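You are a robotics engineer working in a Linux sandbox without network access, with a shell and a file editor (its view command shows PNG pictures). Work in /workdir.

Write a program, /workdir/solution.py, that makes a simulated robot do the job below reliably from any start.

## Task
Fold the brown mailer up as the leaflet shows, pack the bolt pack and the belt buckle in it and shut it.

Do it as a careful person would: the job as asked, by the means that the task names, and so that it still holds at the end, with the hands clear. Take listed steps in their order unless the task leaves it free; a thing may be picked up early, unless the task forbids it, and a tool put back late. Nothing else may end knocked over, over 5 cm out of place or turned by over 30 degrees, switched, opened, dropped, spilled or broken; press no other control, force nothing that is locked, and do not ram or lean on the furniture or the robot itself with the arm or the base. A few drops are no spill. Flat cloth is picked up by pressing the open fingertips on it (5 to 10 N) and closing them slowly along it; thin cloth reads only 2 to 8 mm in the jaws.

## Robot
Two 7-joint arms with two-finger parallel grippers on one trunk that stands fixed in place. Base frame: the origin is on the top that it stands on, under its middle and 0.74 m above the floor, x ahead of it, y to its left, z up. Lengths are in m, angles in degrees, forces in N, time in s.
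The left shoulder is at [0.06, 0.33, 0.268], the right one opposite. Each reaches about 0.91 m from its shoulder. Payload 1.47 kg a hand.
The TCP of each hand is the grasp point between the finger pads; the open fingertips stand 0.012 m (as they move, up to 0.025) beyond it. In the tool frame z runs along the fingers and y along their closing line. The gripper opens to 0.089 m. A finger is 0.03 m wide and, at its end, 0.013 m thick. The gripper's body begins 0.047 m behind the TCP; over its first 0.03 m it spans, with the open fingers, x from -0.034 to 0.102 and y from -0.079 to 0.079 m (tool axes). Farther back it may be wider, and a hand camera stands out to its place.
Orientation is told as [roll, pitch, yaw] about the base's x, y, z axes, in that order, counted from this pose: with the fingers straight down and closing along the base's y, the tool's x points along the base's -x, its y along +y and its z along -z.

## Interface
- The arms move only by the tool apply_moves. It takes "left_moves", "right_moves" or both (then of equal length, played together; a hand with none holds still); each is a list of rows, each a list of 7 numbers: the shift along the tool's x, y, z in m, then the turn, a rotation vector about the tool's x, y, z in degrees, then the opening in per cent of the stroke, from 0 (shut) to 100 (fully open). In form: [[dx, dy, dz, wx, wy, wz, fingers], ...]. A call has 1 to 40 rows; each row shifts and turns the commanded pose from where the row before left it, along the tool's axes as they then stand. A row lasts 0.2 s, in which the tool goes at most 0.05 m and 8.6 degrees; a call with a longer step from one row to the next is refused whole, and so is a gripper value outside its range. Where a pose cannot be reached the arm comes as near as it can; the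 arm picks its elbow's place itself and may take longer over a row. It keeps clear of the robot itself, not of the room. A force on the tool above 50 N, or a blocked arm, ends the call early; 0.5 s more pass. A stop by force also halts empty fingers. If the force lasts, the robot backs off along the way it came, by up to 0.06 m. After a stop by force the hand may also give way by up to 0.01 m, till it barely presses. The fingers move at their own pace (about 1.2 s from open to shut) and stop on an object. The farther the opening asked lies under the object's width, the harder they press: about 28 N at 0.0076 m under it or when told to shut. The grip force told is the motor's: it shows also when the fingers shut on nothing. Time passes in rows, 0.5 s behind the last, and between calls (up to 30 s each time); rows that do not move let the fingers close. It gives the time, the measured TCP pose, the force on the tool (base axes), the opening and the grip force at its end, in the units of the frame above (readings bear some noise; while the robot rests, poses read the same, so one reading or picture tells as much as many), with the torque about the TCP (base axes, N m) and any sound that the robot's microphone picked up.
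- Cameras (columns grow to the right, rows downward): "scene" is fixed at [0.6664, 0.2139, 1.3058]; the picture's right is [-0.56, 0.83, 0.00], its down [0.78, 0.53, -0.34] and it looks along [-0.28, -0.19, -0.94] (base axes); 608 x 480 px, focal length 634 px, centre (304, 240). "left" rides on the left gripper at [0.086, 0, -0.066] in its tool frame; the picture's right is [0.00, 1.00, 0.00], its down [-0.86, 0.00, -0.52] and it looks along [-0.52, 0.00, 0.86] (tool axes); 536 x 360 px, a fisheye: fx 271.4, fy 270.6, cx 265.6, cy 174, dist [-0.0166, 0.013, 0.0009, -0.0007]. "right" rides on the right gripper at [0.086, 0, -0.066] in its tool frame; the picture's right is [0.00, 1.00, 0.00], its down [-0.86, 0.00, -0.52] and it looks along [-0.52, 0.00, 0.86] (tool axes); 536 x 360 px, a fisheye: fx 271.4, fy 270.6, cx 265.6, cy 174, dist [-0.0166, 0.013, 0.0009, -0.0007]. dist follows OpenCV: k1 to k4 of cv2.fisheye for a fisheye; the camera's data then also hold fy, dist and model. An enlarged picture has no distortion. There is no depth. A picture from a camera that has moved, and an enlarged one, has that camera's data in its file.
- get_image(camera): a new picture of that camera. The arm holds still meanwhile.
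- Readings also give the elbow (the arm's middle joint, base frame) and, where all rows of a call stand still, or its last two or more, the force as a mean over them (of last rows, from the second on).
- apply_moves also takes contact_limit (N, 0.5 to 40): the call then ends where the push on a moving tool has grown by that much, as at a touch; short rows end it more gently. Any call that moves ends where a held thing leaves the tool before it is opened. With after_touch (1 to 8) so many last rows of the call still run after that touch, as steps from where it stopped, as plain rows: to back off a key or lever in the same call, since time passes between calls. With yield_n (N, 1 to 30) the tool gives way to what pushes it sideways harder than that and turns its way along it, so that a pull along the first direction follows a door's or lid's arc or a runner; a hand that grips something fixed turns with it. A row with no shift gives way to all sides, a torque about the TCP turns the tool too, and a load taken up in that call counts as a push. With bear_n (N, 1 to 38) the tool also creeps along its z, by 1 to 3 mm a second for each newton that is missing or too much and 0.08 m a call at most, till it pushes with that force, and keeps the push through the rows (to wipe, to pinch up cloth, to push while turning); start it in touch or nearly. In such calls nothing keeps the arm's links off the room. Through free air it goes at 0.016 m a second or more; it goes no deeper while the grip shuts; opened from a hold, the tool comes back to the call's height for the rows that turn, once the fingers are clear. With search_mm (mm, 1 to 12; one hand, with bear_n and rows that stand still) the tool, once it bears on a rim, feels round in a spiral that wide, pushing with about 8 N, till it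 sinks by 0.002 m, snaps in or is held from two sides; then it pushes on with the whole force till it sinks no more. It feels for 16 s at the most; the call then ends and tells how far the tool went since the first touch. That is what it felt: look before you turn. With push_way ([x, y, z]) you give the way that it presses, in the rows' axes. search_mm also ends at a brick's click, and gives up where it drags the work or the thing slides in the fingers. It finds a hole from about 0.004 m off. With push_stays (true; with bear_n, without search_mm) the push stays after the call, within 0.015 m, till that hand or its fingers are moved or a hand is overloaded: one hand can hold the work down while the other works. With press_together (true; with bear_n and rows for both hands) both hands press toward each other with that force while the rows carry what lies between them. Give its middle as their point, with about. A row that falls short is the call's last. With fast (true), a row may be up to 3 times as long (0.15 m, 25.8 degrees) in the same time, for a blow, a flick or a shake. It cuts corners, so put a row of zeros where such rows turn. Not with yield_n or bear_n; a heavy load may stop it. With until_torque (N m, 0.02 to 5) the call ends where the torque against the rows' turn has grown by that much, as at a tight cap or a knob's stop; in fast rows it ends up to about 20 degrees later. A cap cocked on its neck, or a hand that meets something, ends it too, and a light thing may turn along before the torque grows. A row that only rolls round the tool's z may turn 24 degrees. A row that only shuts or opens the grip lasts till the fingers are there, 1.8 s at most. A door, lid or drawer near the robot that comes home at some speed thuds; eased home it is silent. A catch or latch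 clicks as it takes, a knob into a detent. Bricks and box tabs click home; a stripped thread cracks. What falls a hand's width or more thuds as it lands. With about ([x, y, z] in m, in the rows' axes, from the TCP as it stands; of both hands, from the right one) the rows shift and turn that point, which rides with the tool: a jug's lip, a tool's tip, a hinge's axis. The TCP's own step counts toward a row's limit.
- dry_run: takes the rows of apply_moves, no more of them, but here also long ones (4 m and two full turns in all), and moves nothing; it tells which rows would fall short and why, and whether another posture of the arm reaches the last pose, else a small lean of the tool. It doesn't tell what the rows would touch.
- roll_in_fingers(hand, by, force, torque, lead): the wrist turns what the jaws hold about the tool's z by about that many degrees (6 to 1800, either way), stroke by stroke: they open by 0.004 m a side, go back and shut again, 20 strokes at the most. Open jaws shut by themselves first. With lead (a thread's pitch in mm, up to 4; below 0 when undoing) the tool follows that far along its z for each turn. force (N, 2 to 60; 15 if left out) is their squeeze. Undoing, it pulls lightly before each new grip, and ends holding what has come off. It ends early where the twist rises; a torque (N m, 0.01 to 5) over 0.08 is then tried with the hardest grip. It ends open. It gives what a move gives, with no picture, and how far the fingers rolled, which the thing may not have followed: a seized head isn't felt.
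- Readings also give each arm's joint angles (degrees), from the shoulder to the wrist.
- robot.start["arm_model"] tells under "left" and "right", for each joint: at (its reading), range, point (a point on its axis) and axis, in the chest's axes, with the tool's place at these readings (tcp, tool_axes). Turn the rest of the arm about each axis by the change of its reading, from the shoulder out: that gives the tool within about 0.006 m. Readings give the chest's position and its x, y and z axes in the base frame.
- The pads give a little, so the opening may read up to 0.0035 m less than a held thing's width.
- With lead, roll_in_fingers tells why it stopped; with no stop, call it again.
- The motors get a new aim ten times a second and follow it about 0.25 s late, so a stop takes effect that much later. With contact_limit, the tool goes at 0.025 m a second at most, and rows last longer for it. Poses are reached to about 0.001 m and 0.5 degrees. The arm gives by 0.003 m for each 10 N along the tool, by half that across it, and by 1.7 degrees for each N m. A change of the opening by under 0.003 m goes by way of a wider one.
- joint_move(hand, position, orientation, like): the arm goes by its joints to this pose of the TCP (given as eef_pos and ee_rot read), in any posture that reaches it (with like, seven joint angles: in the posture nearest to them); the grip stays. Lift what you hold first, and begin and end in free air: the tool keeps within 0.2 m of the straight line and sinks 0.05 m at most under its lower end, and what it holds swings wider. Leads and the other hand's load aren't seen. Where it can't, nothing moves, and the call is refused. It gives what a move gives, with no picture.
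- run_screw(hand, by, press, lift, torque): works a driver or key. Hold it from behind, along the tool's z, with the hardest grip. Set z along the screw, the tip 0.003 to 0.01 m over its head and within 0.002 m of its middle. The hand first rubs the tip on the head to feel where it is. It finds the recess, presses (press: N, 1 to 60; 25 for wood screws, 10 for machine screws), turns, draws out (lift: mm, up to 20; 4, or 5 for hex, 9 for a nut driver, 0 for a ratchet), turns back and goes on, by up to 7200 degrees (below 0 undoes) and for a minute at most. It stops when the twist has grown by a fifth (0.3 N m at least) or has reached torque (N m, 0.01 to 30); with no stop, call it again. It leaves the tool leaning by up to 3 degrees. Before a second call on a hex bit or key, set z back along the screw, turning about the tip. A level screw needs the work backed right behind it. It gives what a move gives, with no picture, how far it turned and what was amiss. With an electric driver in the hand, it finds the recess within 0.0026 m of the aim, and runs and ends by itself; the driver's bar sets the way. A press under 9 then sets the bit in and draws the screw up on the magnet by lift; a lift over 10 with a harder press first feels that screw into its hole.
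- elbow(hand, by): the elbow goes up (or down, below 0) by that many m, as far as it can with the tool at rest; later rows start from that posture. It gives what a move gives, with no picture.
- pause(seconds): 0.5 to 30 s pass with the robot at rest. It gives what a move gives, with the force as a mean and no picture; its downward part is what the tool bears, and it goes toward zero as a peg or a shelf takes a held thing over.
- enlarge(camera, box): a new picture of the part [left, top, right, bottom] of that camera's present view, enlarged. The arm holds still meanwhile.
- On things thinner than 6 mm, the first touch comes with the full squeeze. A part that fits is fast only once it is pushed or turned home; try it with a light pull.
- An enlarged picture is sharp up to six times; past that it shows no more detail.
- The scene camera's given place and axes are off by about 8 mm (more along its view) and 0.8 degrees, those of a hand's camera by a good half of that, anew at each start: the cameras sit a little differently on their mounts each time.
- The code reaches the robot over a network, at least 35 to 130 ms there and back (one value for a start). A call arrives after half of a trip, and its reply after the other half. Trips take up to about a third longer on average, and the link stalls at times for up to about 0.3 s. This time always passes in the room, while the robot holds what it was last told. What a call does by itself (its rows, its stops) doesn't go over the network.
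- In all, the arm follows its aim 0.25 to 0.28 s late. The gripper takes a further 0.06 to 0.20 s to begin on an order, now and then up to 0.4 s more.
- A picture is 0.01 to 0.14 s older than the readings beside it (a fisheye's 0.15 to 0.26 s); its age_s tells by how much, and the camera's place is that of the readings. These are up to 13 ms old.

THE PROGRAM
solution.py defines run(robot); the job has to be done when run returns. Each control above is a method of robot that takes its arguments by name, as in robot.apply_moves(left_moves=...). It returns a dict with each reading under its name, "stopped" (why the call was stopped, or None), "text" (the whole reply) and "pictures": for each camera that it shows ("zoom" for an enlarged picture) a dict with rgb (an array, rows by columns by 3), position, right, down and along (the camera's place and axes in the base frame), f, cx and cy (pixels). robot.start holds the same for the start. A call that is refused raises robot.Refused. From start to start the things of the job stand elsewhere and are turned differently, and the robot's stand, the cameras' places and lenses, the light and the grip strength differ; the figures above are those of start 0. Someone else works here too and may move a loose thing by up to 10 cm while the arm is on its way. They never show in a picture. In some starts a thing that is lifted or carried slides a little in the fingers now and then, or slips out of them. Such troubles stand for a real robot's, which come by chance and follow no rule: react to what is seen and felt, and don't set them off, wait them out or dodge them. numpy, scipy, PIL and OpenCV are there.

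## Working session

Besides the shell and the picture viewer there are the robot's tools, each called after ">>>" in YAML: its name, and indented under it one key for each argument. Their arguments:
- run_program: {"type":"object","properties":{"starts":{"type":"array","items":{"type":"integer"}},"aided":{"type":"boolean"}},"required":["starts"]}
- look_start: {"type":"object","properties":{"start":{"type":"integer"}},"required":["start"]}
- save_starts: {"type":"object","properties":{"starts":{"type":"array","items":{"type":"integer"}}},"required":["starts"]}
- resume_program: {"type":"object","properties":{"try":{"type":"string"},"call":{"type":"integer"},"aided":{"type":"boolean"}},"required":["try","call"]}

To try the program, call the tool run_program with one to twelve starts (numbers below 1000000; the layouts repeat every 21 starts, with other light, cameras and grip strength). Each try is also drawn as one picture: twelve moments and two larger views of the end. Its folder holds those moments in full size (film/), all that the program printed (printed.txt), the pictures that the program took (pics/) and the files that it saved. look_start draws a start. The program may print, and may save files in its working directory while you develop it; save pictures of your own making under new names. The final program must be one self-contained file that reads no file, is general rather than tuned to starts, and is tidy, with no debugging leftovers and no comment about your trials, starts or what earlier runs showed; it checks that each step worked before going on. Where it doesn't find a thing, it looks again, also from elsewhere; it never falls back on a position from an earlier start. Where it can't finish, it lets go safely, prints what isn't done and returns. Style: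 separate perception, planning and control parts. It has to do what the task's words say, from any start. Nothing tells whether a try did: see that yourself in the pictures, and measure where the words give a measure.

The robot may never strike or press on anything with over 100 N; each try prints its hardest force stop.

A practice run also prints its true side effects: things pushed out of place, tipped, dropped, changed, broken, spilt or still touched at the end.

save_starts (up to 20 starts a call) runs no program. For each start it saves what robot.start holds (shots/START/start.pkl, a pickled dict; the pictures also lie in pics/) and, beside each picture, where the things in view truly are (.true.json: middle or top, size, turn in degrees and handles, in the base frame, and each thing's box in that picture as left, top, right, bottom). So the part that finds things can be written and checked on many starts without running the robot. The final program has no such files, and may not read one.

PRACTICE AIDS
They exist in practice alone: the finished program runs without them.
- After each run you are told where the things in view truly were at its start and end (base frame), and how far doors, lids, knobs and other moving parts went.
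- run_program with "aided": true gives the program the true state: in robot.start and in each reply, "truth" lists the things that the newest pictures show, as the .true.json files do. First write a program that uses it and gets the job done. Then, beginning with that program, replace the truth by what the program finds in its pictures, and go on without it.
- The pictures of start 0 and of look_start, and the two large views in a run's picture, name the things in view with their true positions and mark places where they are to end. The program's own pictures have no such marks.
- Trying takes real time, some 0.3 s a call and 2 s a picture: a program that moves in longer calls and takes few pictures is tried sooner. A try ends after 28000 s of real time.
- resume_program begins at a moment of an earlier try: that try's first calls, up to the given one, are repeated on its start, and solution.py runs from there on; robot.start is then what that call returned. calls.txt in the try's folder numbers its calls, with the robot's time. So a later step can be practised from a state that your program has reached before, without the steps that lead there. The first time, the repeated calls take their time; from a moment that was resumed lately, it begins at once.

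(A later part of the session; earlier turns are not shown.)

```bash
cd /workdir; cat src/e_control.py; cat dev/hook.py; cat dev/dbg.py; cat dev/mk.sh
```

```text
# ====================================================================== control

class Arms:
    """Moves the arms and keeps the newest readings."""

    def __init__(self, robot, room):
        self.robot, self.room, self.reply = robot, room, robot.start
        self.aim = {}
        for arm in OTHER:
            self.aim[arm] = self.measured(arm)
        self.clicks = 0

    def note(self, reply):
        self.reply = reply
        self.clicks += sum(line.count('click') for line in reply['text'].splitlines() if 'heard' in line)

    def measured(self, arm):
        R = Rotation.from_euler('xyz', self.reply[arm + '_ee_rot'], degrees=True).as_matrix() @ FINGERS_DOWN
        width = self.aim[arm].width if arm in self.aim else self.opening(arm)
        return Hand(self.reply[arm + '_eef_pos'], R, width)

    def joints(self, arm):
        return np.array(self.reply[arm + '_joint angles'], float)

    def opening(self, arm):
        return float(np.clip(self.reply[arm + '_gripper_width'], 0, STROKE))

    def force(self, arm):
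        return np.array(self.reply[arm + '_ft_force'], float)

    def move(self, arm, path, step=.012, swing=5, sliding=False, **options):
        """Takes the hand along the path. Tells whether a touch, where one was asked for, ended the move."""
        hands = between([self.aim[arm]] + list(path), step, swing)
        while hands:
            rows, batch, hands = [], hands[:40], hands[40:]
            for hand in batch:
                last, self.aim[arm] = self.aim[arm], hand
                spin = np.degrees(Rotation.from_matrix(last.R.T @ hand.R).as_rotvec())
                rows.append([float(x) for x in (*last.R.T @ (hand.p - last.p), *spin, min(100, 100 * hand.width / STROKE))])
            self.note(self.robot.apply_moves(**{arm + '_moves': rows}, **options))
            stopped = self.reply['stopped'] or ''
            short = np.linalg.norm(self.measured(arm).p - self.aim[arm].p) > .018
            if stopped or short:
                self.aim[arm] = self.measured(arm)
            if 'changed by as much' in stopped:
                return True
            if 'left the tool' in stopped and sliding:
                row = re.search(r'row (\d+)', stopped)
                hands = between([self.aim[arm]] + batch[int(row[1]) - 1 if row else -1:] + hands, step, swing)
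            elif stopped or short:
                raise Trouble(f'the {arm} arm did not get through: {stopped or "it fell short"}')
        return False

    def reach(self, arm, path, limit=5.):
        """Takes the hand along a path that should be free, and stops if it meets something."""
        if self.move(arm, path, step=.005, contact_limit=limit):
            raise Trouble(f'the {arm} hand has met something in its way')

    def grip(self, arm, width):
        if abs(width - self.aim[arm].width) > .001:
            self.move(arm, [self.aim[arm].opened(width)])

    def prepare(self, arm, *strokes, either_way=False, at=AT_WORK, margin=.004, aside=-np.inf, clear_of=None):
        """Brings the hand to the start of one of the strokes, in a posture that suits all of it, and gives that stroke.

        With either_way, the hand may also be turned by half a turn about the fingers. The whole arm starts at least
        `aside` out on its own side, and clear of the other arm as it stands or, with clear_of, as it is going to."""
        if either_way:
            strokes += tuple({name: [hand.flipped() for hand in path] for name, path in s.items()} for s in strokes)
        paths, other = [whole(stroke) for stroke in strokes], self.joints(OTHER[arm])
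        found = best_postures(self.room, arm, paths, self.joints(arm), other if clear_of is None else clear_of, at)
        ways = [(index, first) for score, index, first in found
                if score > margin and (-handedness(arm) * spheres(arm, first)[0, :, 1] - RADIUS).min() > aside]
        for index, first in ways[:6]:
            way = route(self.room, arm, self.joints(arm), first, other)
            if way:
                try:
                    for posture in way[:-1]:
                        self.swing(arm, posture)
                    self.swing(arm, first, paths[index][0])
                except self.robot.Refused:
                    continue
                self.grip(arm, paths[index][0].width)
                return strokes[index]
        raise NoWay(f'the {arm} arm finds no way to its work')

    def prepare_past(self, arm, strokes, at, margin):
        """Like prepare, but the other arm first goes to where it leaves the most room."""
        found = best_postures(self.room, arm, [whole(stroke) for stroke in strokes], self.joints(arm), None, at)
        if not found or found[0][0] < margin:
            raise NoWay(f'the {arm} arm does not reach its work')
        self.park(OTHER[arm], found[0][2])
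        return self.prepare(arm, *strokes, at=at, margin=margin)

    def park(self, arm, clear_of=None):
        """Takes the arm out of the other's way."""
        places = [Frame(0, 0, 0).hand((.45, -handedness(arm) * y, .25), UP, U, self.aim[arm].width) for y in (.36, .28)]
        if clear_of is not None or min(np.linalg.norm(place.p - self.aim[arm].p) for place in places) > .02:
            self.prepare(arm, *(dict(park=[place]) for place in places), either_way=True, at=(), aside=.13, clear_of=clear_of)

    def swing(self, arm, posture, hand=None):
        """Goes to the posture by the joints, with the hand just at `hand` if that is given. A stopped arm goes back."""
        def go(posture, hand=None):
            (p,), (R,) = tool_pose(arm, posture) if hand is None else ([hand.p], [hand.R])
            self.note(self.robot.joint_move(hand=arm, position=p.tolist(), orientation=roll_pitch_yaw(R), like=posture.tolist()))
            self.aim[arm] = self.measured(arm) if self.reply['stopped'] else Hand(p, R, self.aim[arm].width)
            return self.reply['stopped']
        before = self.joints(arm)
        stopped = go(posture, hand)
        if stopped:
            go(before)
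            raise Trouble(f'the {arm} arm was stopped on its way: {stopped}')

    def wait(self, seconds):
        self.note(self.robot.pause(seconds=seconds))

    def feel(self, arm, what, low, high):
        """Checks by the opening that the shut fingers hold what they should."""
        if self.opening(arm) > high:
            self.wait(1)
        if not low < self.opening(arm) < high:
            raise Trouble(f'the {arm} hand has not got {what}')

    def withdraw(self, arm):
        """Opens the fingers and draws the hand back out of the work."""
        try:
            self.grip(arm, min(STROKE, max(self.opening(arm) + .012, .035)))
            self.move(arm, [self.aim[arm].backed(.08)], step=.008, sliding=True)
        except (Trouble, self.robot.Refused) as trouble:
            print(trouble)


class Eyes:
    """Takes the hands' cameras to where they see things."""

    def __init__(self, arms):
        self.arms, self.mounts = arms, {arm: np.zeros(6) for arm in OTHER}

    def picture(self, arm):
        self.arms.wait(.5)
        data = self.arms.robot.get_image(camera=arm)['pictures'][arm]
        return Picture(data, self.mounts[arm], robot_spheres(self.arms.reply))

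    def pictures(self, arm, target, bearings, distance, rolls=(0, 180, 90, -90)):
        """Pictures of the target, from each of the bearings that the arm can reach."""
        for azimuth, elevation in bearings:
            views = [view_stroke(np.array(target), azimuth, elevation, distance, roll, self.arms.aim[arm].width) for roll in rolls]
            try:
                self.arms.prepare(arm, *views, at=(), margin=.015)
                yield self.picture(arm)
            except NoWay:
                continue

    def calibrate(self, arm, mailer):
        """Finds the flat blank, and from several views of it how the camera truly sits on the hand. Gives the pictures."""
        views = ((-.11, (0, -30)), (0, (-100, -140, -70)), (.11, (0, -30)), (0, (100, 50)))
        for elevations in ((73, 60), (56, 66)):
            pictures = []
            for y, azimuths in views:
                bearings = [(handedness(arm) * a, e) for e in elevations for a in azimuths]
                pictures += islice(self.pictures(arm, (.22, handedness(arm) * y, 0), bearings, .38, rolls=(0,)), 1)
            self.mounts[arm][:] = 0
            if len(pictures) > 1:
                search(mailer, pictures, np.arange(.06, .38, .016), np.arange(-.26, .27, .016), range(0, 360, 9))
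                if fit(mailer, pictures, mount=self.mounts[arm]) > .6:
                    return pictures
        raise Trouble('the flat blank is not found')

    def find_mailer(self, mailer, azimuth, folds):
        target = mailer.frame.to_base((0, .03, .02))
        bearings = [(azimuth + a, e) for a, e in ((0, 62), (30, 66), (-30, 66), (0, 48), (70, 70), (-70, 70))]
        if not any(locate_mailer(mailer, picture, folds) for picture in self.pictures('right', target, bearings, .36)):
            raise Trouble('the mailer is not found')

    def find_item(self, item, box, middles):
        """Looks for the item round each of these places, with the arm of that side."""
        for middle in middles:
            arm = 'left' if middle[1] > box.y + .05 else 'right'
            away = np.degrees(np.arctan2(middle[1] - SHOULDER[arm][1], middle[0] - SHOULDER[arm][0]))
            bearings = [(away + a, e) for a, e in ((0, 73), (60, 73), (-60, 73), (0, 55), (90, 55), (-90, 55))]
            self.arms.park(OTHER[arm])
            for picture in islice(self.pictures(arm, (*middle[:2], 0), bearings, .32), 2):
                if locate_item(item, picture, middle, .16, box):
                    return
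        raise Trouble(f'the {item.name} is not found')
import pickle, sys
NP = [0]; JOB = []
def true_pose(r):
    """Pose of the mailer from all pivots that ride with the floor."""
    m = truth(r, 'brown mailer')
    return np.array([*m['centre'][:2], m['yaw']]) if m else None
def _picture(self, arm):
    self.arms.wait(.5)
    reply = self.arms.robot.get_image(camera=arm); data = reply['pictures'][arm]; NP[0] += 1
    job = JOB[0]; self.last = reply
    pickle.dump(dict(arm=arm, data=data, reading={k: v for k, v in self.arms.reply.items() if k not in ('pictures', 'truth')}, truth=reply.get('truth', []),
                     mount=self.mounts[arm].copy(), mailer=job.mailer.values.copy(), items=[(i.values.copy(), i.level) for i in job.items],
                     who=[sys._getframe(k).f_code.co_name for k in range(1, 6)]), open('p%02d.pkl' % NP[0], 'wb'))
    return Picture(data, self.mounts[arm], robot_spheres(self.arms.reply))
Eyes.picture = _picture
_init = Job.__init__
def _job(self, robot): _init(self, robot); JOB.append(self)
Job.__init__ = _job
def _wrap(cls, name, after):
    f = getattr(cls, name)
    def g(self, *a, **k):
        try: out = f(self, *a, **k)
        except BaseException as e:
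            after(self, a, k, e); raise
        after(self, a, k, out); return out
    setattr(cls, name, g)
def _caller(n=3):
    f = sys._getframe(n); names = []
    while f and len(names) < 2:
        if f.f_code.co_name not in ('g', 'right', 'grip', '<genexpr>'): names.append(f.f_code.co_name)
        f = f.f_back
    return '<'.join(names)
NC = [0]; LAST = ['']
def _note(self, a, k, out):
    r = self.reply; NC[0] += 1
    if r['stopped']: trace('   STOP', r['stopped'][:160])
    for l in r['text'].splitlines():
        if 'heard' in l: trace('   ', l[:100])
_wrap(Arms, 'note', _note)
def _changes(r):
    now = dict(w.split('=') for w in state(r).split() if '=' in w); old = LAST[0] or {}
    if not now: return ''
    LAST[0] = {**old, **now}; m = truth(r, 'brown mailer')
    things = ''
    for n in ('bolt pack', 'belt buckle'):
        t = truth(r, n)
        if t and LAST[0].get(n) != t['centre']: LAST[0][n] = t['centre']; things += f"{n[5:]}{t['centre']}y{t['yaw']:.0f}t{t['tilt']} "
    return things + (f"M{m['centre'][0]:.3f},{m['centre'][1]:.3f},{m['yaw']:.0f}" + (f" tilt{m['tilt']}" if m['tilt'] else '') if m else '') + ' ' + ' '.join(f'{k}={v}' for k, v in now.items() if abs(float(v) - float(old.get(k, 0))) > 1)
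def _move(self, a, k, out):
    arm = a[0]; r = self.reply
    trace('  t%.0f %s %s %s F%s w%.4f %s %s' % (r['t'], arm[0], _caller(), sys._getframe(2).f_locals.get('name', '') if sys._getframe(2).f_code.co_name == 'right' else '', np.round(self.force(arm)).astype(int), self.opening(arm), _changes(r), out if out else ''))
_wrap(Arms, 'move', _move)
def _prepare(self, a, k, out):
    trace('  t%.0f %s prepare %s' % (self.reply['t'], a[0][0], _caller()), out if isinstance(out, BaseException) else np.round(self.joints(a[0])).astype(int))
_wrap(Arms, 'prepare', _prepare)
KEY = lambda k: SHORT({'front': 'front wall', 'back': 'back wall', 'tuck': 'tuck flap'}.get(k, k)) if isinstance(k, str) else ('r' if k[1] > 0 else 'l') + SHORT({'outer': 'outer wall', 'top': 'wall top', 'inner': 'inner wall', 'wing': 'lid wing'}.get(k[0], k[0]))
def _found(self, a, k, out):
    M = a[0] if isinstance(a[0], Mailer) else a[1]; r = self.last; T = true_pose(r); tr = {SHORT(t['name']): t['now'] for t in r.get('truth', []) if 'now' in t and 'mailer' in t['name']}
    trace(' SEEN p%02d' % NP[0], M.values[:3].round(4), 'err', None if T is None else np.r_[(M.values[:2] - T[:2]) * 1000, wrap(M.values[2] - T[2])].round(1),
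          ' '.join('%s=%.0f/%s' % (KEY(k), M[k], '%.0f' % tr[KEY(k)] if KEY(k) in tr else '?') for k in PANELS if k != 'floor' and (M[k] or abs(tr.get(KEY(k), 0)) > 2)), out if isinstance(out, BaseException) else '')
_wrap(Eyes, 'find_mailer', _found); _wrap(Eyes, 'calibrate', _found)
def _item(self, a, k, out):
    it = a[0]; t = truth(self.last, it.name)
    trace(' SEEN p%02d' % NP[0], it.name, it.values.round(4), it.level, 'err', t and np.r_[(it.values[:2] - t['centre'][:2]) * 1000, wrap(it.values[2] - t['yaw'])].round(1), out or '')
_wrap(Eyes, 'find_item', _item)
_fit = fit
def fit(body, pictures, folds=(), mount=None):
    q = _fit(body, pictures, folds, mount); trace('   fit p%02d %s %.2f' % (NP[0], body.name, q), '' if mount is None else (mount * 1000).round(1)); return q
_steps = Job.steps; STOP = [99]; FIRST = [0]
def steps(self):
    def logged(i, name, step):
        def f(*a):
            trace('STEP %d %s t%.0f' % (i, name, self.arms.reply['t']), 'room %.3f %.3f' % (self.room.front, self.room.end) if i == 1 else '')
            pickle.dump(dict(t=self.arms.reply['t'], mailer=self.mailer.values, items=[(it.values, it.level) for it in self.items], room=(self.room.front, self.room.end), mounts=self.eyes.mounts,
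                             shift=self.shift, bulge=self.bulge, side=self.side, aim={h: (a.p, a.R, a.width) for h, a in self.arms.aim.items()},
                             hold=self.hold and (self.hold.args[0].__dict__, self.hold.keywords)), open('s%02d_%d.pkl' % (i, self.arms.reply['t']), 'wb'))
            try: step(*a)
            except BaseException as e: trace('TROUBLE', repr(e)); raise
        return f
    return [(name, folds, logged(i, name, step), *a) for i, (name, folds, step, *a) in enumerate(_steps(self))][FIRST[0]:STOP[0]]
Job.steps = steps


LOG = open('log.txt', 'w')
np.set_printoptions(precision=4, suppress=True, linewidth=200)
def trace(*a):
    print(*a, file=LOG, flush=True)
def truth(r, name):
    for t in r.get('truth', []):
        if t['name'] == name: return t
SHORT = lambda n: ''.join(w[0] for w in n.replace('brown mailer ', '').split())
def state(r):
    m = truth(r, 'brown mailer')
    return 't%.0f ' % r.get('t', 0) + (f"M{m['centre']} y{m['yaw']:.0f} t{m['tilt']} " if m else '') + ' '.join(f"{SHORT(t['name'])}={t['now']:.0f}" for t in sorted(r.get('truth', []), key=lambda t: t['name']) if 'now' in t and abs(t['now']) > 0.9 and 'mailer' in t['name'])
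def true_frame(r):
    m = truth(r, 'brown mailer'); return Frame(*m['centre'][:2], m['yaw'])
CAM = {}
def zoom(robot, X, rad):
    if not CAM: CAM.update(robot.start['pictures']['scene'] if 'scene' in robot.start.get('pictures', {}) else robot.get_image(camera='scene')['pictures']['scene'])
    p = CAM; d = np.array(X) - p['position']; z = d @ p['along']
    c = np.array([p['cx'] + p['f'] * (d @ p['right']) / z, p['cy'] + p['f'] * (d @ p['down']) / z]); h = min(239, rad * p['f'] / np.linalg.norm(d)); w = h * 608 / 480
    c = np.clip(c, [w, h], [608 - w, 480 - h])
    return robot.enlarge(camera='scene', box=[int(c[0] - w), int(c[1] - h), int(c[0] + w), int(c[1] + h)])
Room.gap = lambda *a, **k: Room.gaps(*a, **k).min(0)
#!/bin/bash
cd /workdir; cat src/[a-f]_*.py dev/dbg.py dev/hook.py dev/$1.py > solution.py
```

```bash
cd /workdir; cat src/a_base.py
```

```text
"""Folds a roll-end mailer, packs a bolt pack and a belt buckle in it and shuts it."""
import re
from functools import partial
from itertools import islice
from operator import itemgetter

import cv2
import numpy as np
from scipy import ndimage
from scipy.spatial.distance import cdist
from scipy.spatial.transform import Rotation

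OTHER = {'left': 'right', 'right': 'left'}
UP = np.array([0., 0., 1.])


class Trouble(Exception):
    """A step cannot be done, or did not work."""


class NoWay(Trouble):
    """Trouble that is known before anything has moved."""


# ====================================================================== geometry

def sin(deg):
    return np.sin(np.radians(deg))


def cos(deg):
    return np.cos(np.radians(deg))


def unit(v):
    v = np.asarray(v, float)
    return v / np.linalg.norm(v)


def turn(axis, deg):
    return Rotation.from_rotvec(unit(axis) * np.radians(deg)).as_matrix()


def wrap(deg):
    return (deg + 180) % 360 - 180


def bearing(azimuth, elevation):
    return np.array([cos(azimuth) * cos(elevation), sin(azimuth) * cos(elevation), sin(elevation)])


class Frame:
    """A frame on the table top. With side = -1 its first axis is mirrored."""

    def __init__(self, x, y, yaw, side=1):
        self.x, self.y, self.yaw, self.side = x, y, yaw, side
        self.origin = np.array([x, y, 0.])
        self.axes = turn(UP, yaw) * [side, 1, 1]

    def mirrored(self, side):
        return Frame(self.x, self.y, self.yaw, side)

    def to_base(self, points):
        return np.asarray(points, float) @ self.axes.T + self.origin

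    def from_base(self, points):
        return (np.asarray(points, float) - self.origin) @ self.axes

    def hand(self, tip, back, camera, width=0.):
        """The hand whose fingertips flank `tip`, with its wrist towards `back` and its camera towards `camera`."""
        z = -unit(self.axes @ back)
        y = unit(np.cross(z, self.axes @ camera))
        return Hand(self.to_base(tip) - z * finger_reach(width), np.stack([np.cross(y, z), y, z], 1), width)


STROKE = 0.089
FINGERS_DOWN = np.diag([-1., 1., -1.])


def finger_reach(width):
    """How far the fingertips stand beyond the TCP; the fingers swing on parallel links."""
    swing = (width / 2 - 0.009) / 0.055
    return 0.012 + 0.055 * (np.sqrt(1 - swing ** 2) - 0.7644)


class Hand:
    """A pose of the TCP with an opening of the fingers."""

    def __init__(self, p, R, width):
        self.p, self.R, self.width = np.asarray(p, float), R, width

    def shifted(self, by):
        return Hand(self.p + by, self.R, self.width)

    def backed(self, by):
        return self.shifted(-by * self.R[:, 2])

    def opened(self, width):
        return Hand(self.p, self.R, width)

    def flipped(self):
        return Hand(self.p, self.R * [-1, -1, 1], self.width)


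def roll_pitch_yaw(R):
    """The hand's axes as the robot is told them."""
    R = R @ FINGERS_DOWN
    yaw = np.degrees(np.arctan2(R[1, 0], R[0, 0]))
    R = turn(UP, -yaw) @ R
    return np.degrees([np.arctan2(-R[1, 2], R[1, 1]), np.arctan2(-R[2, 0], R[0, 0])]).tolist() + [float(yaw)]


def whole(stroke):
    return sum(stroke.values(), [])


def between(path, step, swing):
    """The path cut into pieces no longer than `step` and `swing`, without its first pose."""
    out = []
    for a, b in zip(path, path[1:]):
        spin = Rotation.from_matrix(a.R.T @ b.R).as_rotvec()
        n = max(1, int(np.ceil(max(np.linalg.norm(b.p - a.p) / step, np.degrees(np.linalg.norm(spin)) / swing) - 1e-6)))
        out += [Hand(a.p + (b.p - a.p) * i / n, a.R @ Rotation.from_rotvec(spin * i / n).as_matrix(), b.width)
                for i in range(1, n + 1)]
    return out


# ====================================================================== the mailer
# Its frame: u along the front wall, v from the front wall to the lid, z up, from the middle of its floor.

U, V = np.array([1., 0., 0.]), np.array([0., 1., 0.])
CARD, HALF_DEPTH, WALL, LID, WING_HINGE = .003, .0565, .063, .1096, .0827
EAR = [(.09, .0595), (.138, .0595), (.142, .0635), (.142, .1012), (.1175, .115), (.09, .117)]
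WING = [(.0827, .1225), (.0905, .124), (.103, .1305), (.117, .1425), (.1355, .168), (.1355, .2025), (.0827, .222)]
TUCK = [(.077, .229), (.077, .2645), (.0755, .272), (.071, .2786), (.0647, .283), (.057, .2845)]


def mirrored(outline, u=1, v=1):
    return [(u * a, v * b) for a, b in outline]


def both_halves(half, u=1, v=1):
    return half + mirrored(half, u, v)[::-1]


# Each panel: the panel that it hangs on, a point and the direction of that crease, and its outline in the flat blank.
PANELS = {'floor': (None, (0, 0), (1, 0), both_halves([(.0933, -.0565), (.0933, .0565)], u=-1)),
          'front': ('floor', (0, -.0565), (-1, 0), both_halves([(.09, -.0565), (.09, -.1192)], u=-1)),
          'back': ('floor', (0, .0565), (1, 0), both_halves([(.09, .0565), (.09, .1194)], u=-1)),
          'lid': ('back', (0, .1194), (1, 0), both_halves([(.0827, .1194), (.0827, .229)], u=-1)),
          'tuck': ('lid', (0, .229), (1, 0), both_halves(TUCK, u=-1))}
for s in (1, -1):
    PANELS.update({
        ('front ear', s): ('front', (s * .09, 0), (0, -s), mirrored(EAR, s, -1)),
        ('back ear', s): ('back', (s * .09, 0), (0, -s), mirrored(EAR, s)),
        ('outer', s): ('floor', (s * .0933, 0), (0, -s), both_halves([(s * .0933, .0577), (s * .1562, .0577)], v=-1)),
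        ('top', s): (('outer', s), (s * .1562, 0), (0, -s), both_halves([(s * .1562, .053), (s * .163, .053)], v=-1)),
        ('inner', s): (('top', s), (s * .163, 0), (0, -s), both_halves([(s * .163, .053), (s * .2245, .0505)], v=-1)),
        ('wing', s): ('lid', (s * WING_HINGE, 0), (0, -s), mirrored(WING, s))})
```

```bash
cd /workdir; cat src/c_see.py
```

```text
# ====================================================================== perception: pictures

class Picture:
    """A picture of a hand camera, read as maps of colours: 1 for yes, -1 for no, 0 where the robot hides the view.

    `mount` is the camera's own error (shift and turn in its axes), which all its pictures share."""

    def __init__(self, data, mount, robot_spheres):
        self.place, self.mount = np.array(data['position'], float), mount
        self.axes = Rotation.from_matrix(np.array([data['right'], data['down'], data['along']]).T).as_matrix()
        self.focal, self.centre = np.array([data['f'], data['fy']]), np.array([data['cx'], data['cy']])
        self.lens = [*data['dist'][::-1], 1]
        smooth = cv2.GaussianBlur(data['rgb'].astype(np.float32), (0, 0), .8) + 8
        self.maps = {'clear': self.unhidden(smooth, *robot_spheres)}
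        # Colours are told relative to the light blue table, which takes out the camera's cast and exposure.
        colour = np.log(np.dstack([smooth[..., [0, 2]] / smooth[..., 1:2], smooth.mean(2)]))
        table = np.stack(np.meshgrid(np.arange(.02, .31, .004), np.arange(-.5, .39, .004), [0.]), -1).reshape(-1, 3)
        pixels = self.project(table)
        column, row = pixels[self.read('clear', pixels) > .99].astype(int).T
        if len(row) < 500:
            raise NoWay('the table is not in view')
        coolness = colour[row, column] @ (-1, 1, 0)
        bluish = colour[row, column][coolness > np.percentile(coolness, 92) - .1]
        reddish, blue, light = (colour - np.median(bluish, 0)).transpose(2, 0, 1)
        warmth = (reddish - blue) / 2
        is_table = np.minimum((.08 - np.hypot(reddish, blue) / 1.41) / .04, (light + .85) / .2)
        is_card = np.minimum((.1 - np.abs(warmth - .395)) / .03, (light + 1.9) / .2)
        maps = dict(table=is_table, card=is_card, ground=np.maximum(is_table, is_card), red=(reddish - .65) / .1,
                    blue=(-.08 - warmth) / .04, dark=np.minimum((-.6 - light) / .2, (.28 - warmth) / .03),
                    white=np.minimum((.08 - np.abs(warmth - .14)) / .03, (light + .7) / .2))
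        self.maps.update({name: np.clip(value, -1, 1) * self.maps['clear'] for name, value in maps.items()})
        self.maps.update(warmth=np.clip(warmth, 0, .42) / .2, thing=-self.maps['ground'], other=-self.maps['card'])

    def unhidden(self, image, centres, radii):
        rows, columns = image.shape[:2]
        off = (np.dstack(np.meshgrid(np.arange(1.5, columns, 4), np.arange(1.5, rows, 4))) - self.centre) / self.focal
        angle = np.linalg.norm(off, axis=2, keepdims=True)
        rays = np.dstack([off * np.sinc(angle / np.pi), np.cos(angle)]) @ self.axes.T
        reach = np.linalg.norm(centres - self.place, axis=1)
        far = reach > radii + .025
        hidden = (rays @ (centres - self.place)[far].T > np.sqrt(reach[far] ** 2 - radii[far] ** 2)).any(2)
        clear = cv2.resize((~hidden).astype(np.uint8), (columns, rows), interpolation=cv2.INTER_NEAREST)
        return cv2.erode(clear * (angle.repeat(4, 0).repeat(4, 1)[:rows, :columns, 0] < 1.08), np.ones((5, 5)),
                         borderValue=0).astype(np.float32)

    @property
    def eye(self):
        return self.place + self.axes @ self.mount[:3]

    def project(self, points):
        d = (points - self.eye) @ (self.axes @ Rotation.from_rotvec(self.mount[3:]).as_matrix())
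        off = np.hypot(d[..., 0], d[..., 1]) + 1e-12
        angle = np.minimum(np.arctan2(off, d[..., 2]), 1.5)
        return d[..., :2] * (angle * np.polyval(self.lens, angle ** 2) / off)[..., None] * self.focal + self.centre

    def read(self, name, pixels):
        return ndimage.map_coordinates(self.maps[name], np.moveaxis(pixels[..., ::-1], -1, 0), order=1)

    def at(self, name, points):
        return self.read(name, self.project(points))


# ====================================================================== perception: shapes

class Slab:
    """A convex prism with sample points: `fill` on its middle plane and `rim` (point, tangent, outward) on its edges."""

    def __init__(self, outline, low, high, pitch):
        corners = np.array(outline, float)
        corners = corners[cv2.convexHull(corners.astype(np.float32), returnPoints=False)[:, 0]]
        self.bounds = np.r_[corners.min(0), low], np.r_[corners.max(0), high]
        self.normals, self.offsets, rim = [UP, -UP], [high, -low], []
        for a, b in zip(corners, np.roll(corners, -1, 0)):
            along = unit(np.r_[b - a, 0])
            out, n = np.cross(along, UP), int(np.linalg.norm(b - a) / pitch + .7)
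            self.normals.append(out)
            self.offsets.append(out[:2] @ a)
            rim += [(np.r_[a + (b - a) * (i + .5) / n, z], along, out + up * UP)
                    for i in range(n) for z, up in ((low, -1), (high, 1))]
            rim += [(np.r_[p, z], UP, out + way * along) for p, way in ((a, -1), (b, 1))
                    for z in np.arange(low + pitch, high - pitch / 2, 2 * pitch)]
        self.normals, self.offsets, self.rim = np.array(self.normals), np.array(self.offsets), np.array(rim)
        grid = np.stack(np.meshgrid(*(np.arange(a + pitch / 2, b, 1.6 * pitch) for a, b in zip(corners.min(0), corners.max(0))),
                                    [(low + high) / 2]), -1).reshape(-1, 3)
        self.fill = grid[(grid @ self.normals.T < self.offsets).all(1)]

    def crossed(self, eye, points):
        """Which lines of sight pass through the slab."""
        with np.errstate(divide='ignore', invalid='ignore'):
            rate = (points - eye) @ self.normals.T
            depth = (self.offsets - self.normals @ eye) / rate
        return np.where(rate < 0, depth, 0).max(1) < np.where(rate >= 0, depth, np.inf).min(1)


class Body:
    """Slabs that are placed by `values`: x, y, yaw and whatever else moves."""

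    @property
    def frame(self):
        return Frame(*self.values[:3])

    def put(self, frame):
        self.values[:3] = frame.x, frame.y, frame.yaw

    def rim(self):
        return np.concatenate([slab.rim @ R.T + np.outer((1, 0, 0), t) for slab, (R, t) in zip(self.slabs, self.placements())])

    def covers(self, eye, points, but=()):
        return np.any([slab.crossed((eye - t) @ R, (points - t) @ R)
                       for i, (slab, (R, t)) in enumerate(zip(self.slabs, self.placements())) if i not in but], 0)

    def surround(self, eye, gap):
        """Points just outside of the body's silhouette."""
        rim = self.rim()[::3]
        points = rim[:, 0] + gap * rim[:, 2]
        return points[~self.covers(eye, points) & ~self.covers(eye, rim[:, 0] + .0003 * rim[:, 2])]


class Mailer(Body):
    name, contrast, inside, outside = 'mailer', 'warmth', 'card', 'other'
    slabs = [Slab(panel[3], -CARD / 2, CARD / 2, .006) for panel in PANELS.values()]
    keys = list(PANELS)

    def __init__(self):
        self.values = np.zeros(3 + len(PANELS))

    def slot(self, key):
        return 3 + self.keys.index(key)

    def __getitem__(self, key):
        return float(self.values[self.slot(key)])

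    def __setitem__(self, key, angle):
        self.values[self.slot(key)] = angle

    def placements(self):
        placed = {None: (self.frame.axes, self.frame.origin + CARD / 2 * UP)}
        creases = np.array([(*panel[2], 0) for panel in PANELS.values()]) * np.radians(self.values[3:, None])
        for (key, (parent, point, _, _)), fold in zip(PANELS.items(), Rotation.from_rotvec(creases).as_matrix()):
            (R, t), point = placed[parent], np.array([*point, 0])
            placed[key] = R @ fold, t + R @ (point - fold @ point)
        return list(placed.values())[1:]

    def fill(self, indices):
        placed = self.placements()
        return [self.slabs[i].fill @ placed[i][0].T + placed[i][1] for i in indices]

    def pattern(self, eye):
        return [('card', np.concatenate(self.fill(range(len(self.slabs))))[::7]), ('other', self.surround(eye, .012)[::2])]

    def branch(self, key):
        """The indices of a panel and of all that hang on it."""
        return [self.keys.index(key)] + [i for child, panel in PANELS.items() if panel[0] == key for i in self.branch(child)]


class Item(Body):
    """A thing to be packed. It is gripped across its width at `grip` along its length."""
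    contrast, inside, outside = 'thing', 'thing', 'ground'

    def __init__(self, name, size, grip, slabs, marks):
        self.name, self.size, self.grip, self.slabs, self.marks = name, size, grip, slabs, marks
        self.values, self.level = np.zeros(3), 0.

    def placements(self):
        return [(self.frame.axes, self.frame.origin + self.level * UP)] * len(self.slabs)

    def pattern(self, eye):
        top = [self.level + self.size[2]]
        return [(colour, self.frame.to_base(np.stack(np.meshgrid(np.linspace(*u, 6), np.linspace(*v, 4), top), -1).reshape(-1, 3)))
                for colour, u, v in self.marks] + [('ground', self.surround(eye, .008)[::2])]


def bolt_pack():
    return Item('bolt pack', (.07, .045, .017), 0, [Slab(both_halves([(.035, -.0225), (.035, .0225)], u=-1), 0, .017, .003)],
                [('white', (-.031, .031), (-.02, .005)), ('blue', (-.031, .031), (.012, .02))])


def belt_buckle():
    body = both_halves([(-.0125, .0145), (-.003, .019), (.013, .023), (.049, .023)], v=-1)
    tongue = both_halves([(-.049, .004), (-.046, .009), (-.04, .012), (-.012, .012)], v=-1)
    return Item('belt buckle', (.098, .046, .022), .025, [Slab(body, .001, .021, .003), Slab(tongue, .0095, .0125, .003)],
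                [('dark', (-.004, .026), (-.013, .013)), ('red', (.035, .045), (-.014, .014))])


# ====================================================================== perception: finding and fitting

def search(body, pictures, xs, ys, yaws):
    """Puts the body where its pattern of colours suits the pictures best, and tells how well: 1 at the most."""
    body.values[:2] = np.mean(xs), np.mean(ys)
    places = np.stack(np.meshgrid(xs, ys, [0.]), -1).reshape(-1, 1, 3)
    best = (-np.inf,)
    for yaw in yaws:
        body.values[2] = yaw
        score = np.mean([picture.at(colour, points - body.frame.origin + places).mean(1)
                         for picture in pictures for colour, points in body.pattern(picture.eye)], 0)
        best = max(best, (score.max(), *places[score.argmax(), 0, :2], yaw))
    body.values[:3] = best[1:]
    return best[0]


def swing_to_fit(mailer, picture, key):
    """Turns one fold to where its panels cover the most of the card that no other panel explains."""
    expected, branch, scores = mailer[key], mailer.branch(key), {}
    for angle in expected + np.arange(-120, 121, 6):
        if -60 <= angle <= 135:
            mailer[key] = angle
            parts, placed = mailer.fill(branch), mailer.placements()
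            points = np.concatenate(parts)
            facing = np.concatenate([np.abs((p - picture.eye) @ placed[i][0][:, 2]) / np.linalg.norm(p - picture.eye, axis=1)
                                     for i, p in zip(branch, parts)])
            alone = ~mailer.covers(picture.eye, points, branch)
            scores[angle] = (facing * alone) @ picture.at('card', points) - .03 * abs(angle - expected)
    mailer[key] = max(scores, key=scores.get)


def match_edges(body, picture, reach):
    """For the rim points on the silhouette: their indices, their normals, the nearest edges in the picture, and which have one."""
    point, along, out = body.rim().transpose(1, 0, 2)
    index = np.flatnonzero(~body.covers(picture.eye, point + .0002 * out) & (picture.at('clear', point) > .99))
    aside = np.cross(along[index], point[index] - picture.eye)
    aside *= np.sign((aside * out[index]).sum(1, keepdims=True)) / np.linalg.norm(aside, axis=1, keepdims=True)
    wide = ~body.covers(picture.eye, point[index] + .006 * aside)
    index, aside = index[wide], aside[wide]
    here = picture.project(point[index])
    normal = (picture.project(point[index] + .001 * along[index]) - here) @ [[0, 1], [-1, 0]]
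    normal *= np.sign(((picture.project(point[index] + .001 * aside) - here) * normal).sum(1, keepdims=True))
    normal /= np.linalg.norm(normal, axis=1, keepdims=True) + 1e-12
    steps = np.arange(-reach, reach + .1, .5)

    def profile(name, shift):
        return picture.read(name, here[:, None] + (steps + shift)[:, None] * normal[:, None])
    drop = profile(body.contrast, -1.5) - profile(body.contrast, 1.5)
    drop *= (profile(body.inside, -3) > 0) & (profile(body.outside, 3) > 0)
    peak = (drop / (1 + (steps / reach) ** 2)).argmax(1)
    weight = np.clip(drop - .6 * drop[np.arange(len(peak)), peak, None], 0, None) * (np.abs(steps - steps[peak, None]) < 2.6)
    offset = weight @ steps / (weight.sum(1) + 1e-9)
    return index, normal, here + offset[:, None] * normal, drop.max(1) > .2


def fit(body, pictures, folds=(), mount=None):
    """Fits the body's place, the named folds and, if given, the camera's mount to the edges in the pictures.

    Tells which share of the silhouette is borne out in the worst picture; 0 if the place stays uncertain."""
    unknowns = [(body.values, i, spread) for i, spread in enumerate((.02, .02, 10))]
    unknowns += [(body.values, body.slot(key), 4) for key in folds]
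    unknowns += [(mount, i, .003 if i < 3 else .005) for i in range(6) if mount is not None]
    moved = np.zeros(len(unknowns))

    def misses():
        points = body.rim()[:, 0]
        return [((edge - picture.project(points[index])) * normal).sum(1) + 99 * ~found
                for picture, (index, normal, edge, found) in zip(pictures, matches)]
    for reach in (16, 12, 8, 5, 4, 3, 3):
        matches = [match_edges(body, picture, reach) for picture in pictures]
        miss, slopes = np.concatenate(misses()), []
        for values, i, spread in unknowns:
            values[i] += spread / 100
            slopes.append(100 * (miss - np.concatenate(misses())))
            values[i] -= spread / 100
        J, step = np.array(slopes).T, np.zeros(len(unknowns))
        for _ in range(6):
            weight = (miss < 50) / (1 + ((miss - J @ step) / (reach / 4)) ** 2) ** 2
            firmness = J.T * weight @ J + np.eye(len(unknowns))
            step = np.linalg.solve(firmness, J.T * weight @ miss - moved)
        moved += step
        for (values, i, spread), change in zip(unknowns, step):
            values[i] += spread * change
    if (np.sqrt(np.diag(np.linalg.inv(firmness))[:3]) > (.05, .05, .12)).any():
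        return 0.
    return min((np.abs(miss) < 1.5).sum() / max(len(miss), 50) for miss in misses())


def around(middle, span, step):
    return middle + np.linspace(-span, span, 2 * round(span / step) + 1)


def locate_mailer(mailer, picture, folds):
    """Finds the mailer near where it is expected, with the named folds at any angle. Tells whether it has."""
    expected = mailer.values.copy()
    loose = [key for key in PANELS if key in folds or mailer[key] not in (0, 90)]
    for span in (0, .13):
        if span:
            search(mailer, [picture], around(expected[0], span, .013), around(expected[1], span, .013), around(expected[2], 48, 6))
        fit(mailer, [picture], loose)
        for key in folds:
            swing_to_fit(mailer, picture, key)
        if fit(mailer, [picture], loose) > .6:
            return True
        mailer.values[:] = expected
    return False


def locate_item(item, picture, middle, span, box):
    """Finds the item within `span` of `middle`, on the table or in the box. Tells whether it has."""
    expected = item.values.copy()
    score = search(item, [picture], around(middle[0], span, .007), around(middle[1], span, .007), range(0, 360, 12))
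    item.level = CARD * bool((np.abs(box.from_base(item.frame.origin)[:2]) < (.09, HALF_DEPTH)).all())
    if score > .35 and fit(item, [picture]) > .55:
        return True
    item.values[:] = expected
    return False


def table_edge(pictures, axis, others):
    """Where the table ends along the base's x or y, from lines of samples at `others` on the other axis."""
    steps = np.arange(.2, .7, .001)
    points = np.zeros((len(steps), len(others), 3))
    points[..., axis], points[..., 1 - axis] = steps[:, None], others
    drops = np.zeros(len(steps))
    for picture in pictures:
        if picture.eye[axis] < .3:
            table, clear = picture.at('table', points), picture.at('clear', points) > .99
            drops[6:-6] += ((table[:-12] - table[12:]) * (clear[:-12] & clear[12:])).sum(1)
    if drops.max() < .2 * len(others):
        raise Trouble("the table's edge is not found")
    near = np.abs(steps - steps[drops.argmax()]) < .012
    return float(np.average(steps[near], weights=np.clip(drops[near] - drops.max() / 2, 0, None)))
```

```bash
cd /workdir; for s in 9 14; do echo == $s; awk '/STEP 3/{f=1} /STEP 6/{f=0} f' runs/044_start$s/log.txt | grep -v "prepare\|fit p" | cut -c1-190 | head -62; done
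```

```text
== 9
STEP 3 folding the back wall t126 
  t136 l reach<take_hold  F[ 0  0 -1] w0.0499 M0.296,0.058,57  
  t137 l take_hold<raise_back_wall  F[-1  2  4] w0.0029 M0.309,0.049,56 fw=86 
  t144 l take_hold<raise_back_wall  F[0 0 0] w0.0029 M0.290,-0.070,-60 fw=89 
 SEEN p16 [  0.2918  -0.0688 -59.8344] err [1.8 1.2 0.2] fw=89/89 
  t156 r raise_back_wall<f approach F[0 0 0] w0.0302 M0.290,-0.070,-60  
  t157 r raise_back_wall<f  F[-1  1  0] w0.0030 M0.290,-0.070,-60  
  t161 r raise_back_wall<f lift F[4 1 1] w0.0030 M0.287,-0.072,-60 tilt1 bw=62 fw=91 l=8 
  t162 l raise_back_wall<f  F[-4  1  0] w0.0032 M0.289,-0.071,-60 tilt1 bw=64 fw=81 l=6 
  t164 r raise_back_wall<f fold F[ 6  0 31] w0.0029 M0.289,-0.070,-60 bw=142 lbe=-7 l=-66 rbe=-7 rlw=-2 
  t178 r raise_back_wall<f ease F[-1  0  4] w0.0035 M0.290,-0.069,-59 bw=88 lbe=-16 l=-33 rbe=-16 
  t180 r raise_back_wall<f leave F[0 0 0] w0.0403 M0.290,-0.069,-60 bw=82 
  t182 l raise_back_wall<f  F[ 0 -1  0] w0.0028 M0.290,-0.069,-60 bw=80 fw=90 
 SEEN p17 [  0.2901  -0.0683 -60.0459] err [ 0.1  0.7 -0. ] fw=90/90 bw=77/80 l=-33/-37 lbe=0/-16 
STEP 4 folding the first ears t185 
  t187 l let_go<take_hold  F[-1 -1  0] w0.0402 M0.297,-0.066,-60 fw=65 l=-38 
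 SEEN p18 [  0.2966  -0.0653 -60.4665] err [-0.4  0.7 -0.5] fw=-46/65 bw=77/79 l=-36/-38 rbe=0/-16 lbe=0/-16 
  t209 l reach<take_hold  F[0 0 0] w0.0501 M0.297,-0.066,-60  
  t210 l take_hold<fold_ears  F[3 2 9] w0.0033 M0.276,-0.081,-60 fw=85 
  t211 l take_hold<fold_ears  F[0 0 1] w0.0026 M0.297,-0.067,-61 fw=90 
 SEEN p19 [  0.2987  -0.0654 -60.8405] err [1.7 1.6 0.2] fw=90/90 bw=78/78 l=-37/-38 lbe=0/-16 
  t221 r fold_ears<f approach F[0 0 0] w0.0000 M0.297,-0.067,-60  
  t225 r fold_ears<f fold F[ 2  0 -1] w0.0000 M0.297,-0.067,-60 rfe=153 
  t238 r fold_ears<f leave F[-1 -1  1] w0.0000 M0.297,-0.067,-61 rfe=91 
  t243 r fold_ears<f approach F[0 0 0] w0.0000 M0.297,-0.067,-60  
  t248 r fold_ears<f fold F[ 0 -2  0] w0.0000 M0.297,-0.066,-60 bw=74 rbe=151 
  t262 r fold_ears<f leave F[0 0 0] w0.0000 M0.297,-0.066,-60 rbe=90 
  t270 r fold_ears<f nudge F[0 0 0] w0.0000 M0.297,-0.067,-60 bw=83 rlw=1 
 SEEN p20 [  0.2982  -0.0651 -60.8133] err [ 1.2  1.9 -0.8] fw=90/90 bw=83/83 l=-36/-36 rfe=88/91 rbe=89/90 lbe=0/-16 
STEP 5 locking the first side wall t273 
  t284 r roll_wall<f approach F[ 0 -1 -1] w0.0000 M0.297,-0.067,-60 row=4 rwt=2 
  t288 r roll_wall<f lift F[1 0 0] w0.0341 M0.297,-0.067,-60 riw=5 row=87 rwt=6 
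  t290 r roll_wall<f bend F[ 2 -1  4] w0.0341 M0.297,-0.067,-60 riw=15 row=90 rwt=71 
   STOP stopped in row 6 (right hand): the held thing left the tool; the commanded pose is now the measured one
  t293 r roll_wall<f crease F[-2  0 13] w0.0187 M0.298,-0.067,-61 bw=84 riw=37 rwt=89 
  t300 r roll_wall<f roll F[-1 -1  2] w0.0345 M0.298,-0.067,-61 bw=86 riw=54 rwt=97 
  t302 r roll_wall<f squeeze F[ 2 -3 -4] w0.0097 M0.297,-0.067,-60 tilt1 bw=83 riw=110 rwt=71 
  t305 r roll_wall<f draw F[-9 -8 22] w0.0097 M0.299,-0.066,-60 riw=103 rwt=78 
  t307 r roll_wall<f release F[0 0 0] w0.0297 M0.298,-0.067,-60 riw=101 
    heard: click, click
  t310 r roll_wall<f press F[-10   7  21] w0.0000 M0.300,-0.067,-60 riw=93 rwt=87 
  t311 r roll_wall<f leave F[0 0 0] w0.0000 M0.298,-0.067,-60  
 SEEN p21 [  0.2984  -0.0658 -61.0754] err [ 0.4  1.2 -1.1] fw=90/90 bw=81/84 l=-34/? rfe=90/90 rbe=90/? row=90/90 rwt=90/87 riw=90/92 lbe=0/-16 
== 14
STEP 3 folding the back wall t118 
  t128 l reach<take_hold  F[ 0  0 -1] w0.0497 M0.290,0.063,55  
  t130 l take_hold<raise_back_wall  F[-1  0  6] w0.0026 M0.304,0.053,54 fw=86 
  t136 l take_hold<raise_back_wall  F[0 0 1] w0.0026 M0.291,-0.070,-60 tilt1 fw=89 
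 SEEN p16 [  0.2918  -0.0711 -59.7219] err [ 0.8 -1.1  0.3] fw=89/89 
  t148 r raise_back_wall<f approach F[0 0 0] w0.0301 M0.291,-0.070,-60 tilt1  
  t150 r raise_back_wall<f  F[0 0 1] w0.0028 M0.291,-0.070,-60 tilt1  
  t153 r raise_back_wall<f lift F[4 1 0] w0.0033 M0.288,-0.071,-60 tilt1 bw=62 fw=91 l=7 
  t154 l raise_back_wall<f  F[-4  0 -2] w0.0034 M0.290,-0.071,-60 tilt1 bw=65 fw=81 l=5 
  t157 r raise_back_wall<f fold F[10 -2 29] w0.0033 M0.290,-0.070,-60 bw=142 lbe=-6 l=-65 rbe=-7 
  t170 r raise_back_wall<f ease F[0 0 0] w0.0026 M0.291,-0.070,-60 tilt1 bw=90 lbe=-14 l=-34 rbe=-14 
  t172 r raise_back_wall<f leave F[0 0 1] w0.0401 M0.291,-0.070,-60 tilt1 bw=82 
  t173 l raise_back_wall<f  F[ 1 -1  0] w0.0029 M0.290,-0.070,-60 tilt1 bw=79 fw=89 
 SEEN p17 [  0.2909  -0.0705 -59.9248] err [-0.1 -0.5  0.1] fw=90/89 bw=78/79 l=-34/-36 lbe=0/-14 
STEP 4 folding the first ears t176 
  t179 l let_go<take_hold  F[ 1 -1  0] w0.0398 M0.297,-0.068,-61 fw=65 l=-36 
 SEEN p18 [  0.2972  -0.068  -60.7005] err [0.2 0.  0.3] fw=-46/65 bw=78/79 l=-35/-36 rbe=0/-14 lbe=0/-14 
  t199 l reach<take_hold  F[0 0 0] w0.0500 M0.297,-0.068,-61  
  t201 l take_hold<fold_ears  F[1 2 9] w0.0031 M0.275,-0.082,-60 fw=85 
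  t202 l take_hold<fold_ears  F[-2  0  3] w0.0031 M0.295,-0.068,-61 bw=76 fw=90 
 SEEN p19 [  0.297   -0.0679 -60.7463] err [1.  0.1 0.3] fw=90/90 bw=77/76 l=-37/-38 lbe=0/-14 
  t211 r fold_ears<f approach F[0 1 0] w0.0000 M0.296,-0.068,-61  
  t215 r fold_ears<f fold F[1 0 2] w0.0000 M0.296,-0.067,-61 rfe=152 
  t228 r fold_ears<f leave F[1 0 0] w0.0000 M0.296,-0.067,-61 rfe=90 
  t234 r fold_ears<f approach F[0 0 0] w0.0000 M0.296,-0.067,-61  
  t239 r fold_ears<f fold F[0 0 0] w0.0000 M0.297,-0.067,-60 bw=72 rbe=147 rfe=93 
  t252 r fold_ears<f leave F[0 0 0] w0.0000 M0.296,-0.067,-61 bw=66 lbe=-11 rbe=84 rfe=90 
  t260 r fold_ears<f nudge F[0 0 1] w0.0000 M0.296,-0.067,-61 bw=80 rlw=1 
 SEEN p20 [  0.2971  -0.0672 -60.8575] err [ 1.1 -0.2  0.1] fw=90/90 bw=80/79 l=-36/-37 rfe=88/90 rbe=88/84 lbe=0/-11 
STEP 5 locking the first side wall t263 
  t276 r roll_wall<f approach F[0 0 0] w0.0000 M0.296,-0.067,-61 bw=77 row=3 
  t281 r roll_wall<f lift F[ 1 -1 -1] w0.0336 M0.296,-0.067,-61 rbe=88 riw=5 row=86 rwt=6 
  t283 r roll_wall<f bend F[-1  1  4] w0.0344 M0.296,-0.067,-61 rbe=97 riw=22 row=90 rwt=65 
   STOP stopped in row 6 (right hand): the held thing left the tool; the commanded pose is now the measured one
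  t286 r roll_wall<f crease F[-3  0 14] w0.0196 M0.296,-0.067,-61 rbe=88 riw=61 row=86 rwt=61 
  t293 r roll_wall<f roll F[-1  2  1] w0.0346 M0.296,-0.068,-61 riw=96 row=89 rwt=58 
  t295 r roll_wall<f squeeze F[ 1 -1 -8] w0.0100 M0.297,-0.070,-61 tilt2 low=2 riw=122 
  t297 r roll_wall<f draw F[-6 -2 14] w0.0091 M0.296,-0.067,-61 rwt=59 
  t300 r roll_wall<f release F[1 0 0] w0.0298 M0.296,-0.068,-61 tilt1 rbe=84 riw=70 row=58 rwt=37 
   STOP stopped in row 10 (right hand): the force on the tool passed its limit at 52 N (the readings are from after the stop); the commanded pose is now the measured on
  t303 r roll_wall<f press F[-1  0  6] w0.0001 M0.297,-0.067,-61 rbe=87 riw=84 row=48 rwt=34 the right arm did not get through: stopped in row 10 (right hand): the force on the tool passed i
TROUBLE Trouble('the right arm did not get through: stopped in row 10 (right hand): the force on the tool passed its limit at 52 N (the readings are from after the stop); the commanded pose 
  t304 r withdraw<recover  F[0 0 0] w0.0350 M0.297,-0.067,-60 rbe=84 riw=75 row=52 rwt=36 
  t307 r withdraw<recover  F[ 0  1 -1] w0.0350 M0.297,-0.067,-61 riw=68 
 SEEN p21 [  0.297   -0.0663 -61.3773] err [ 0.   0.7 -1.4] fw=91/90 bw=78/81 l=-33/? rfe=88/90 rbe=89/84 row=0/51 riw=0/68 lbe=0/-12 
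STEP 5 locking the first side wall t310 
  t318 r roll_wall<f approach F[-1  0  0] w0.0000 M0.297,-0.067,-60  
  t323 r roll_wall<f lift F[0 0 0] w0.0340 M0.297,-0.067,-60  
  t324 r roll_wall<f bend F[2 0 5] w0.0358 M0.297,-0.067,-60 bw=84 rbe=120 row=68 rwt=46 
  t326 r roll_wall<f crease F[-5 -1 22] w0.0206 M0.297,-0.067,-60 bw=82 rbe=101 riw=72 row=60 rwt=44 
   STOP stopped in row 8 (right hand): the force on the tool passed its limit at 61 N (the readings are from after the stop); the commanded pose is now the measured one
  t333 r roll_wall<f roll F[-4 -1  7] w0.0373 M0.298,-0.067,-60 bw=88 rbe=111 riw=79 row=67 rwt=39 the right arm did not get through: stopped in row 8 (right hand): the force on the tool pas
TROUBLE Trouble('the right arm did not get through: stopped in row 8 (right hand): the force on the tool passed its limit at 61 N (the readings are from after the stop); the commanded pose i
  t335 r withdraw<recover  F[0 0 3] w0.0507 M0.298,-0.067,-60 bw=86 rbe=85 row=56 rwt=41 
  t338 r withdraw<recover  F[0 0 0] w0.0495 M0.298,-0.067,-60 bw=82 riw=68 row=49 rwt=36 
 SEEN p22 [  0.2977  -0.0662 -61.0885] err [-0.3  0.8 -1.1] fw=90/89 bw=79/82 l=-33/-38 rfe=88/90 rbe=89/84 riw=0/68 lbe=0/-12 
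STEP 5 locking the first side wall t341 
  t349 r roll_wall<f approach F[ 0 -1  0] w0.0003 M0.298,-0.067,-60  
  t354 r roll_wall<f lift F[-1  0  0] w0.0339 M0.298,-0.067,-60  
  t356 r roll_wall<f bend F[ 2 -1  4] w0.0355 M0.297,-0.066,-60 bw=84 rbe=117 riw=71 row=65 rwt=45 
  t357 r roll_wall<f crease F[-5 -2 20] w0.0204 M0.298,-0.067,-60 rbe=102 row=58 
  t364 r roll_wall<f roll F[4 2 9] w0.0697 M0.296,-0.068,-61 bw=86 rbe=105 riw=85 row=60 rwt=33 
```

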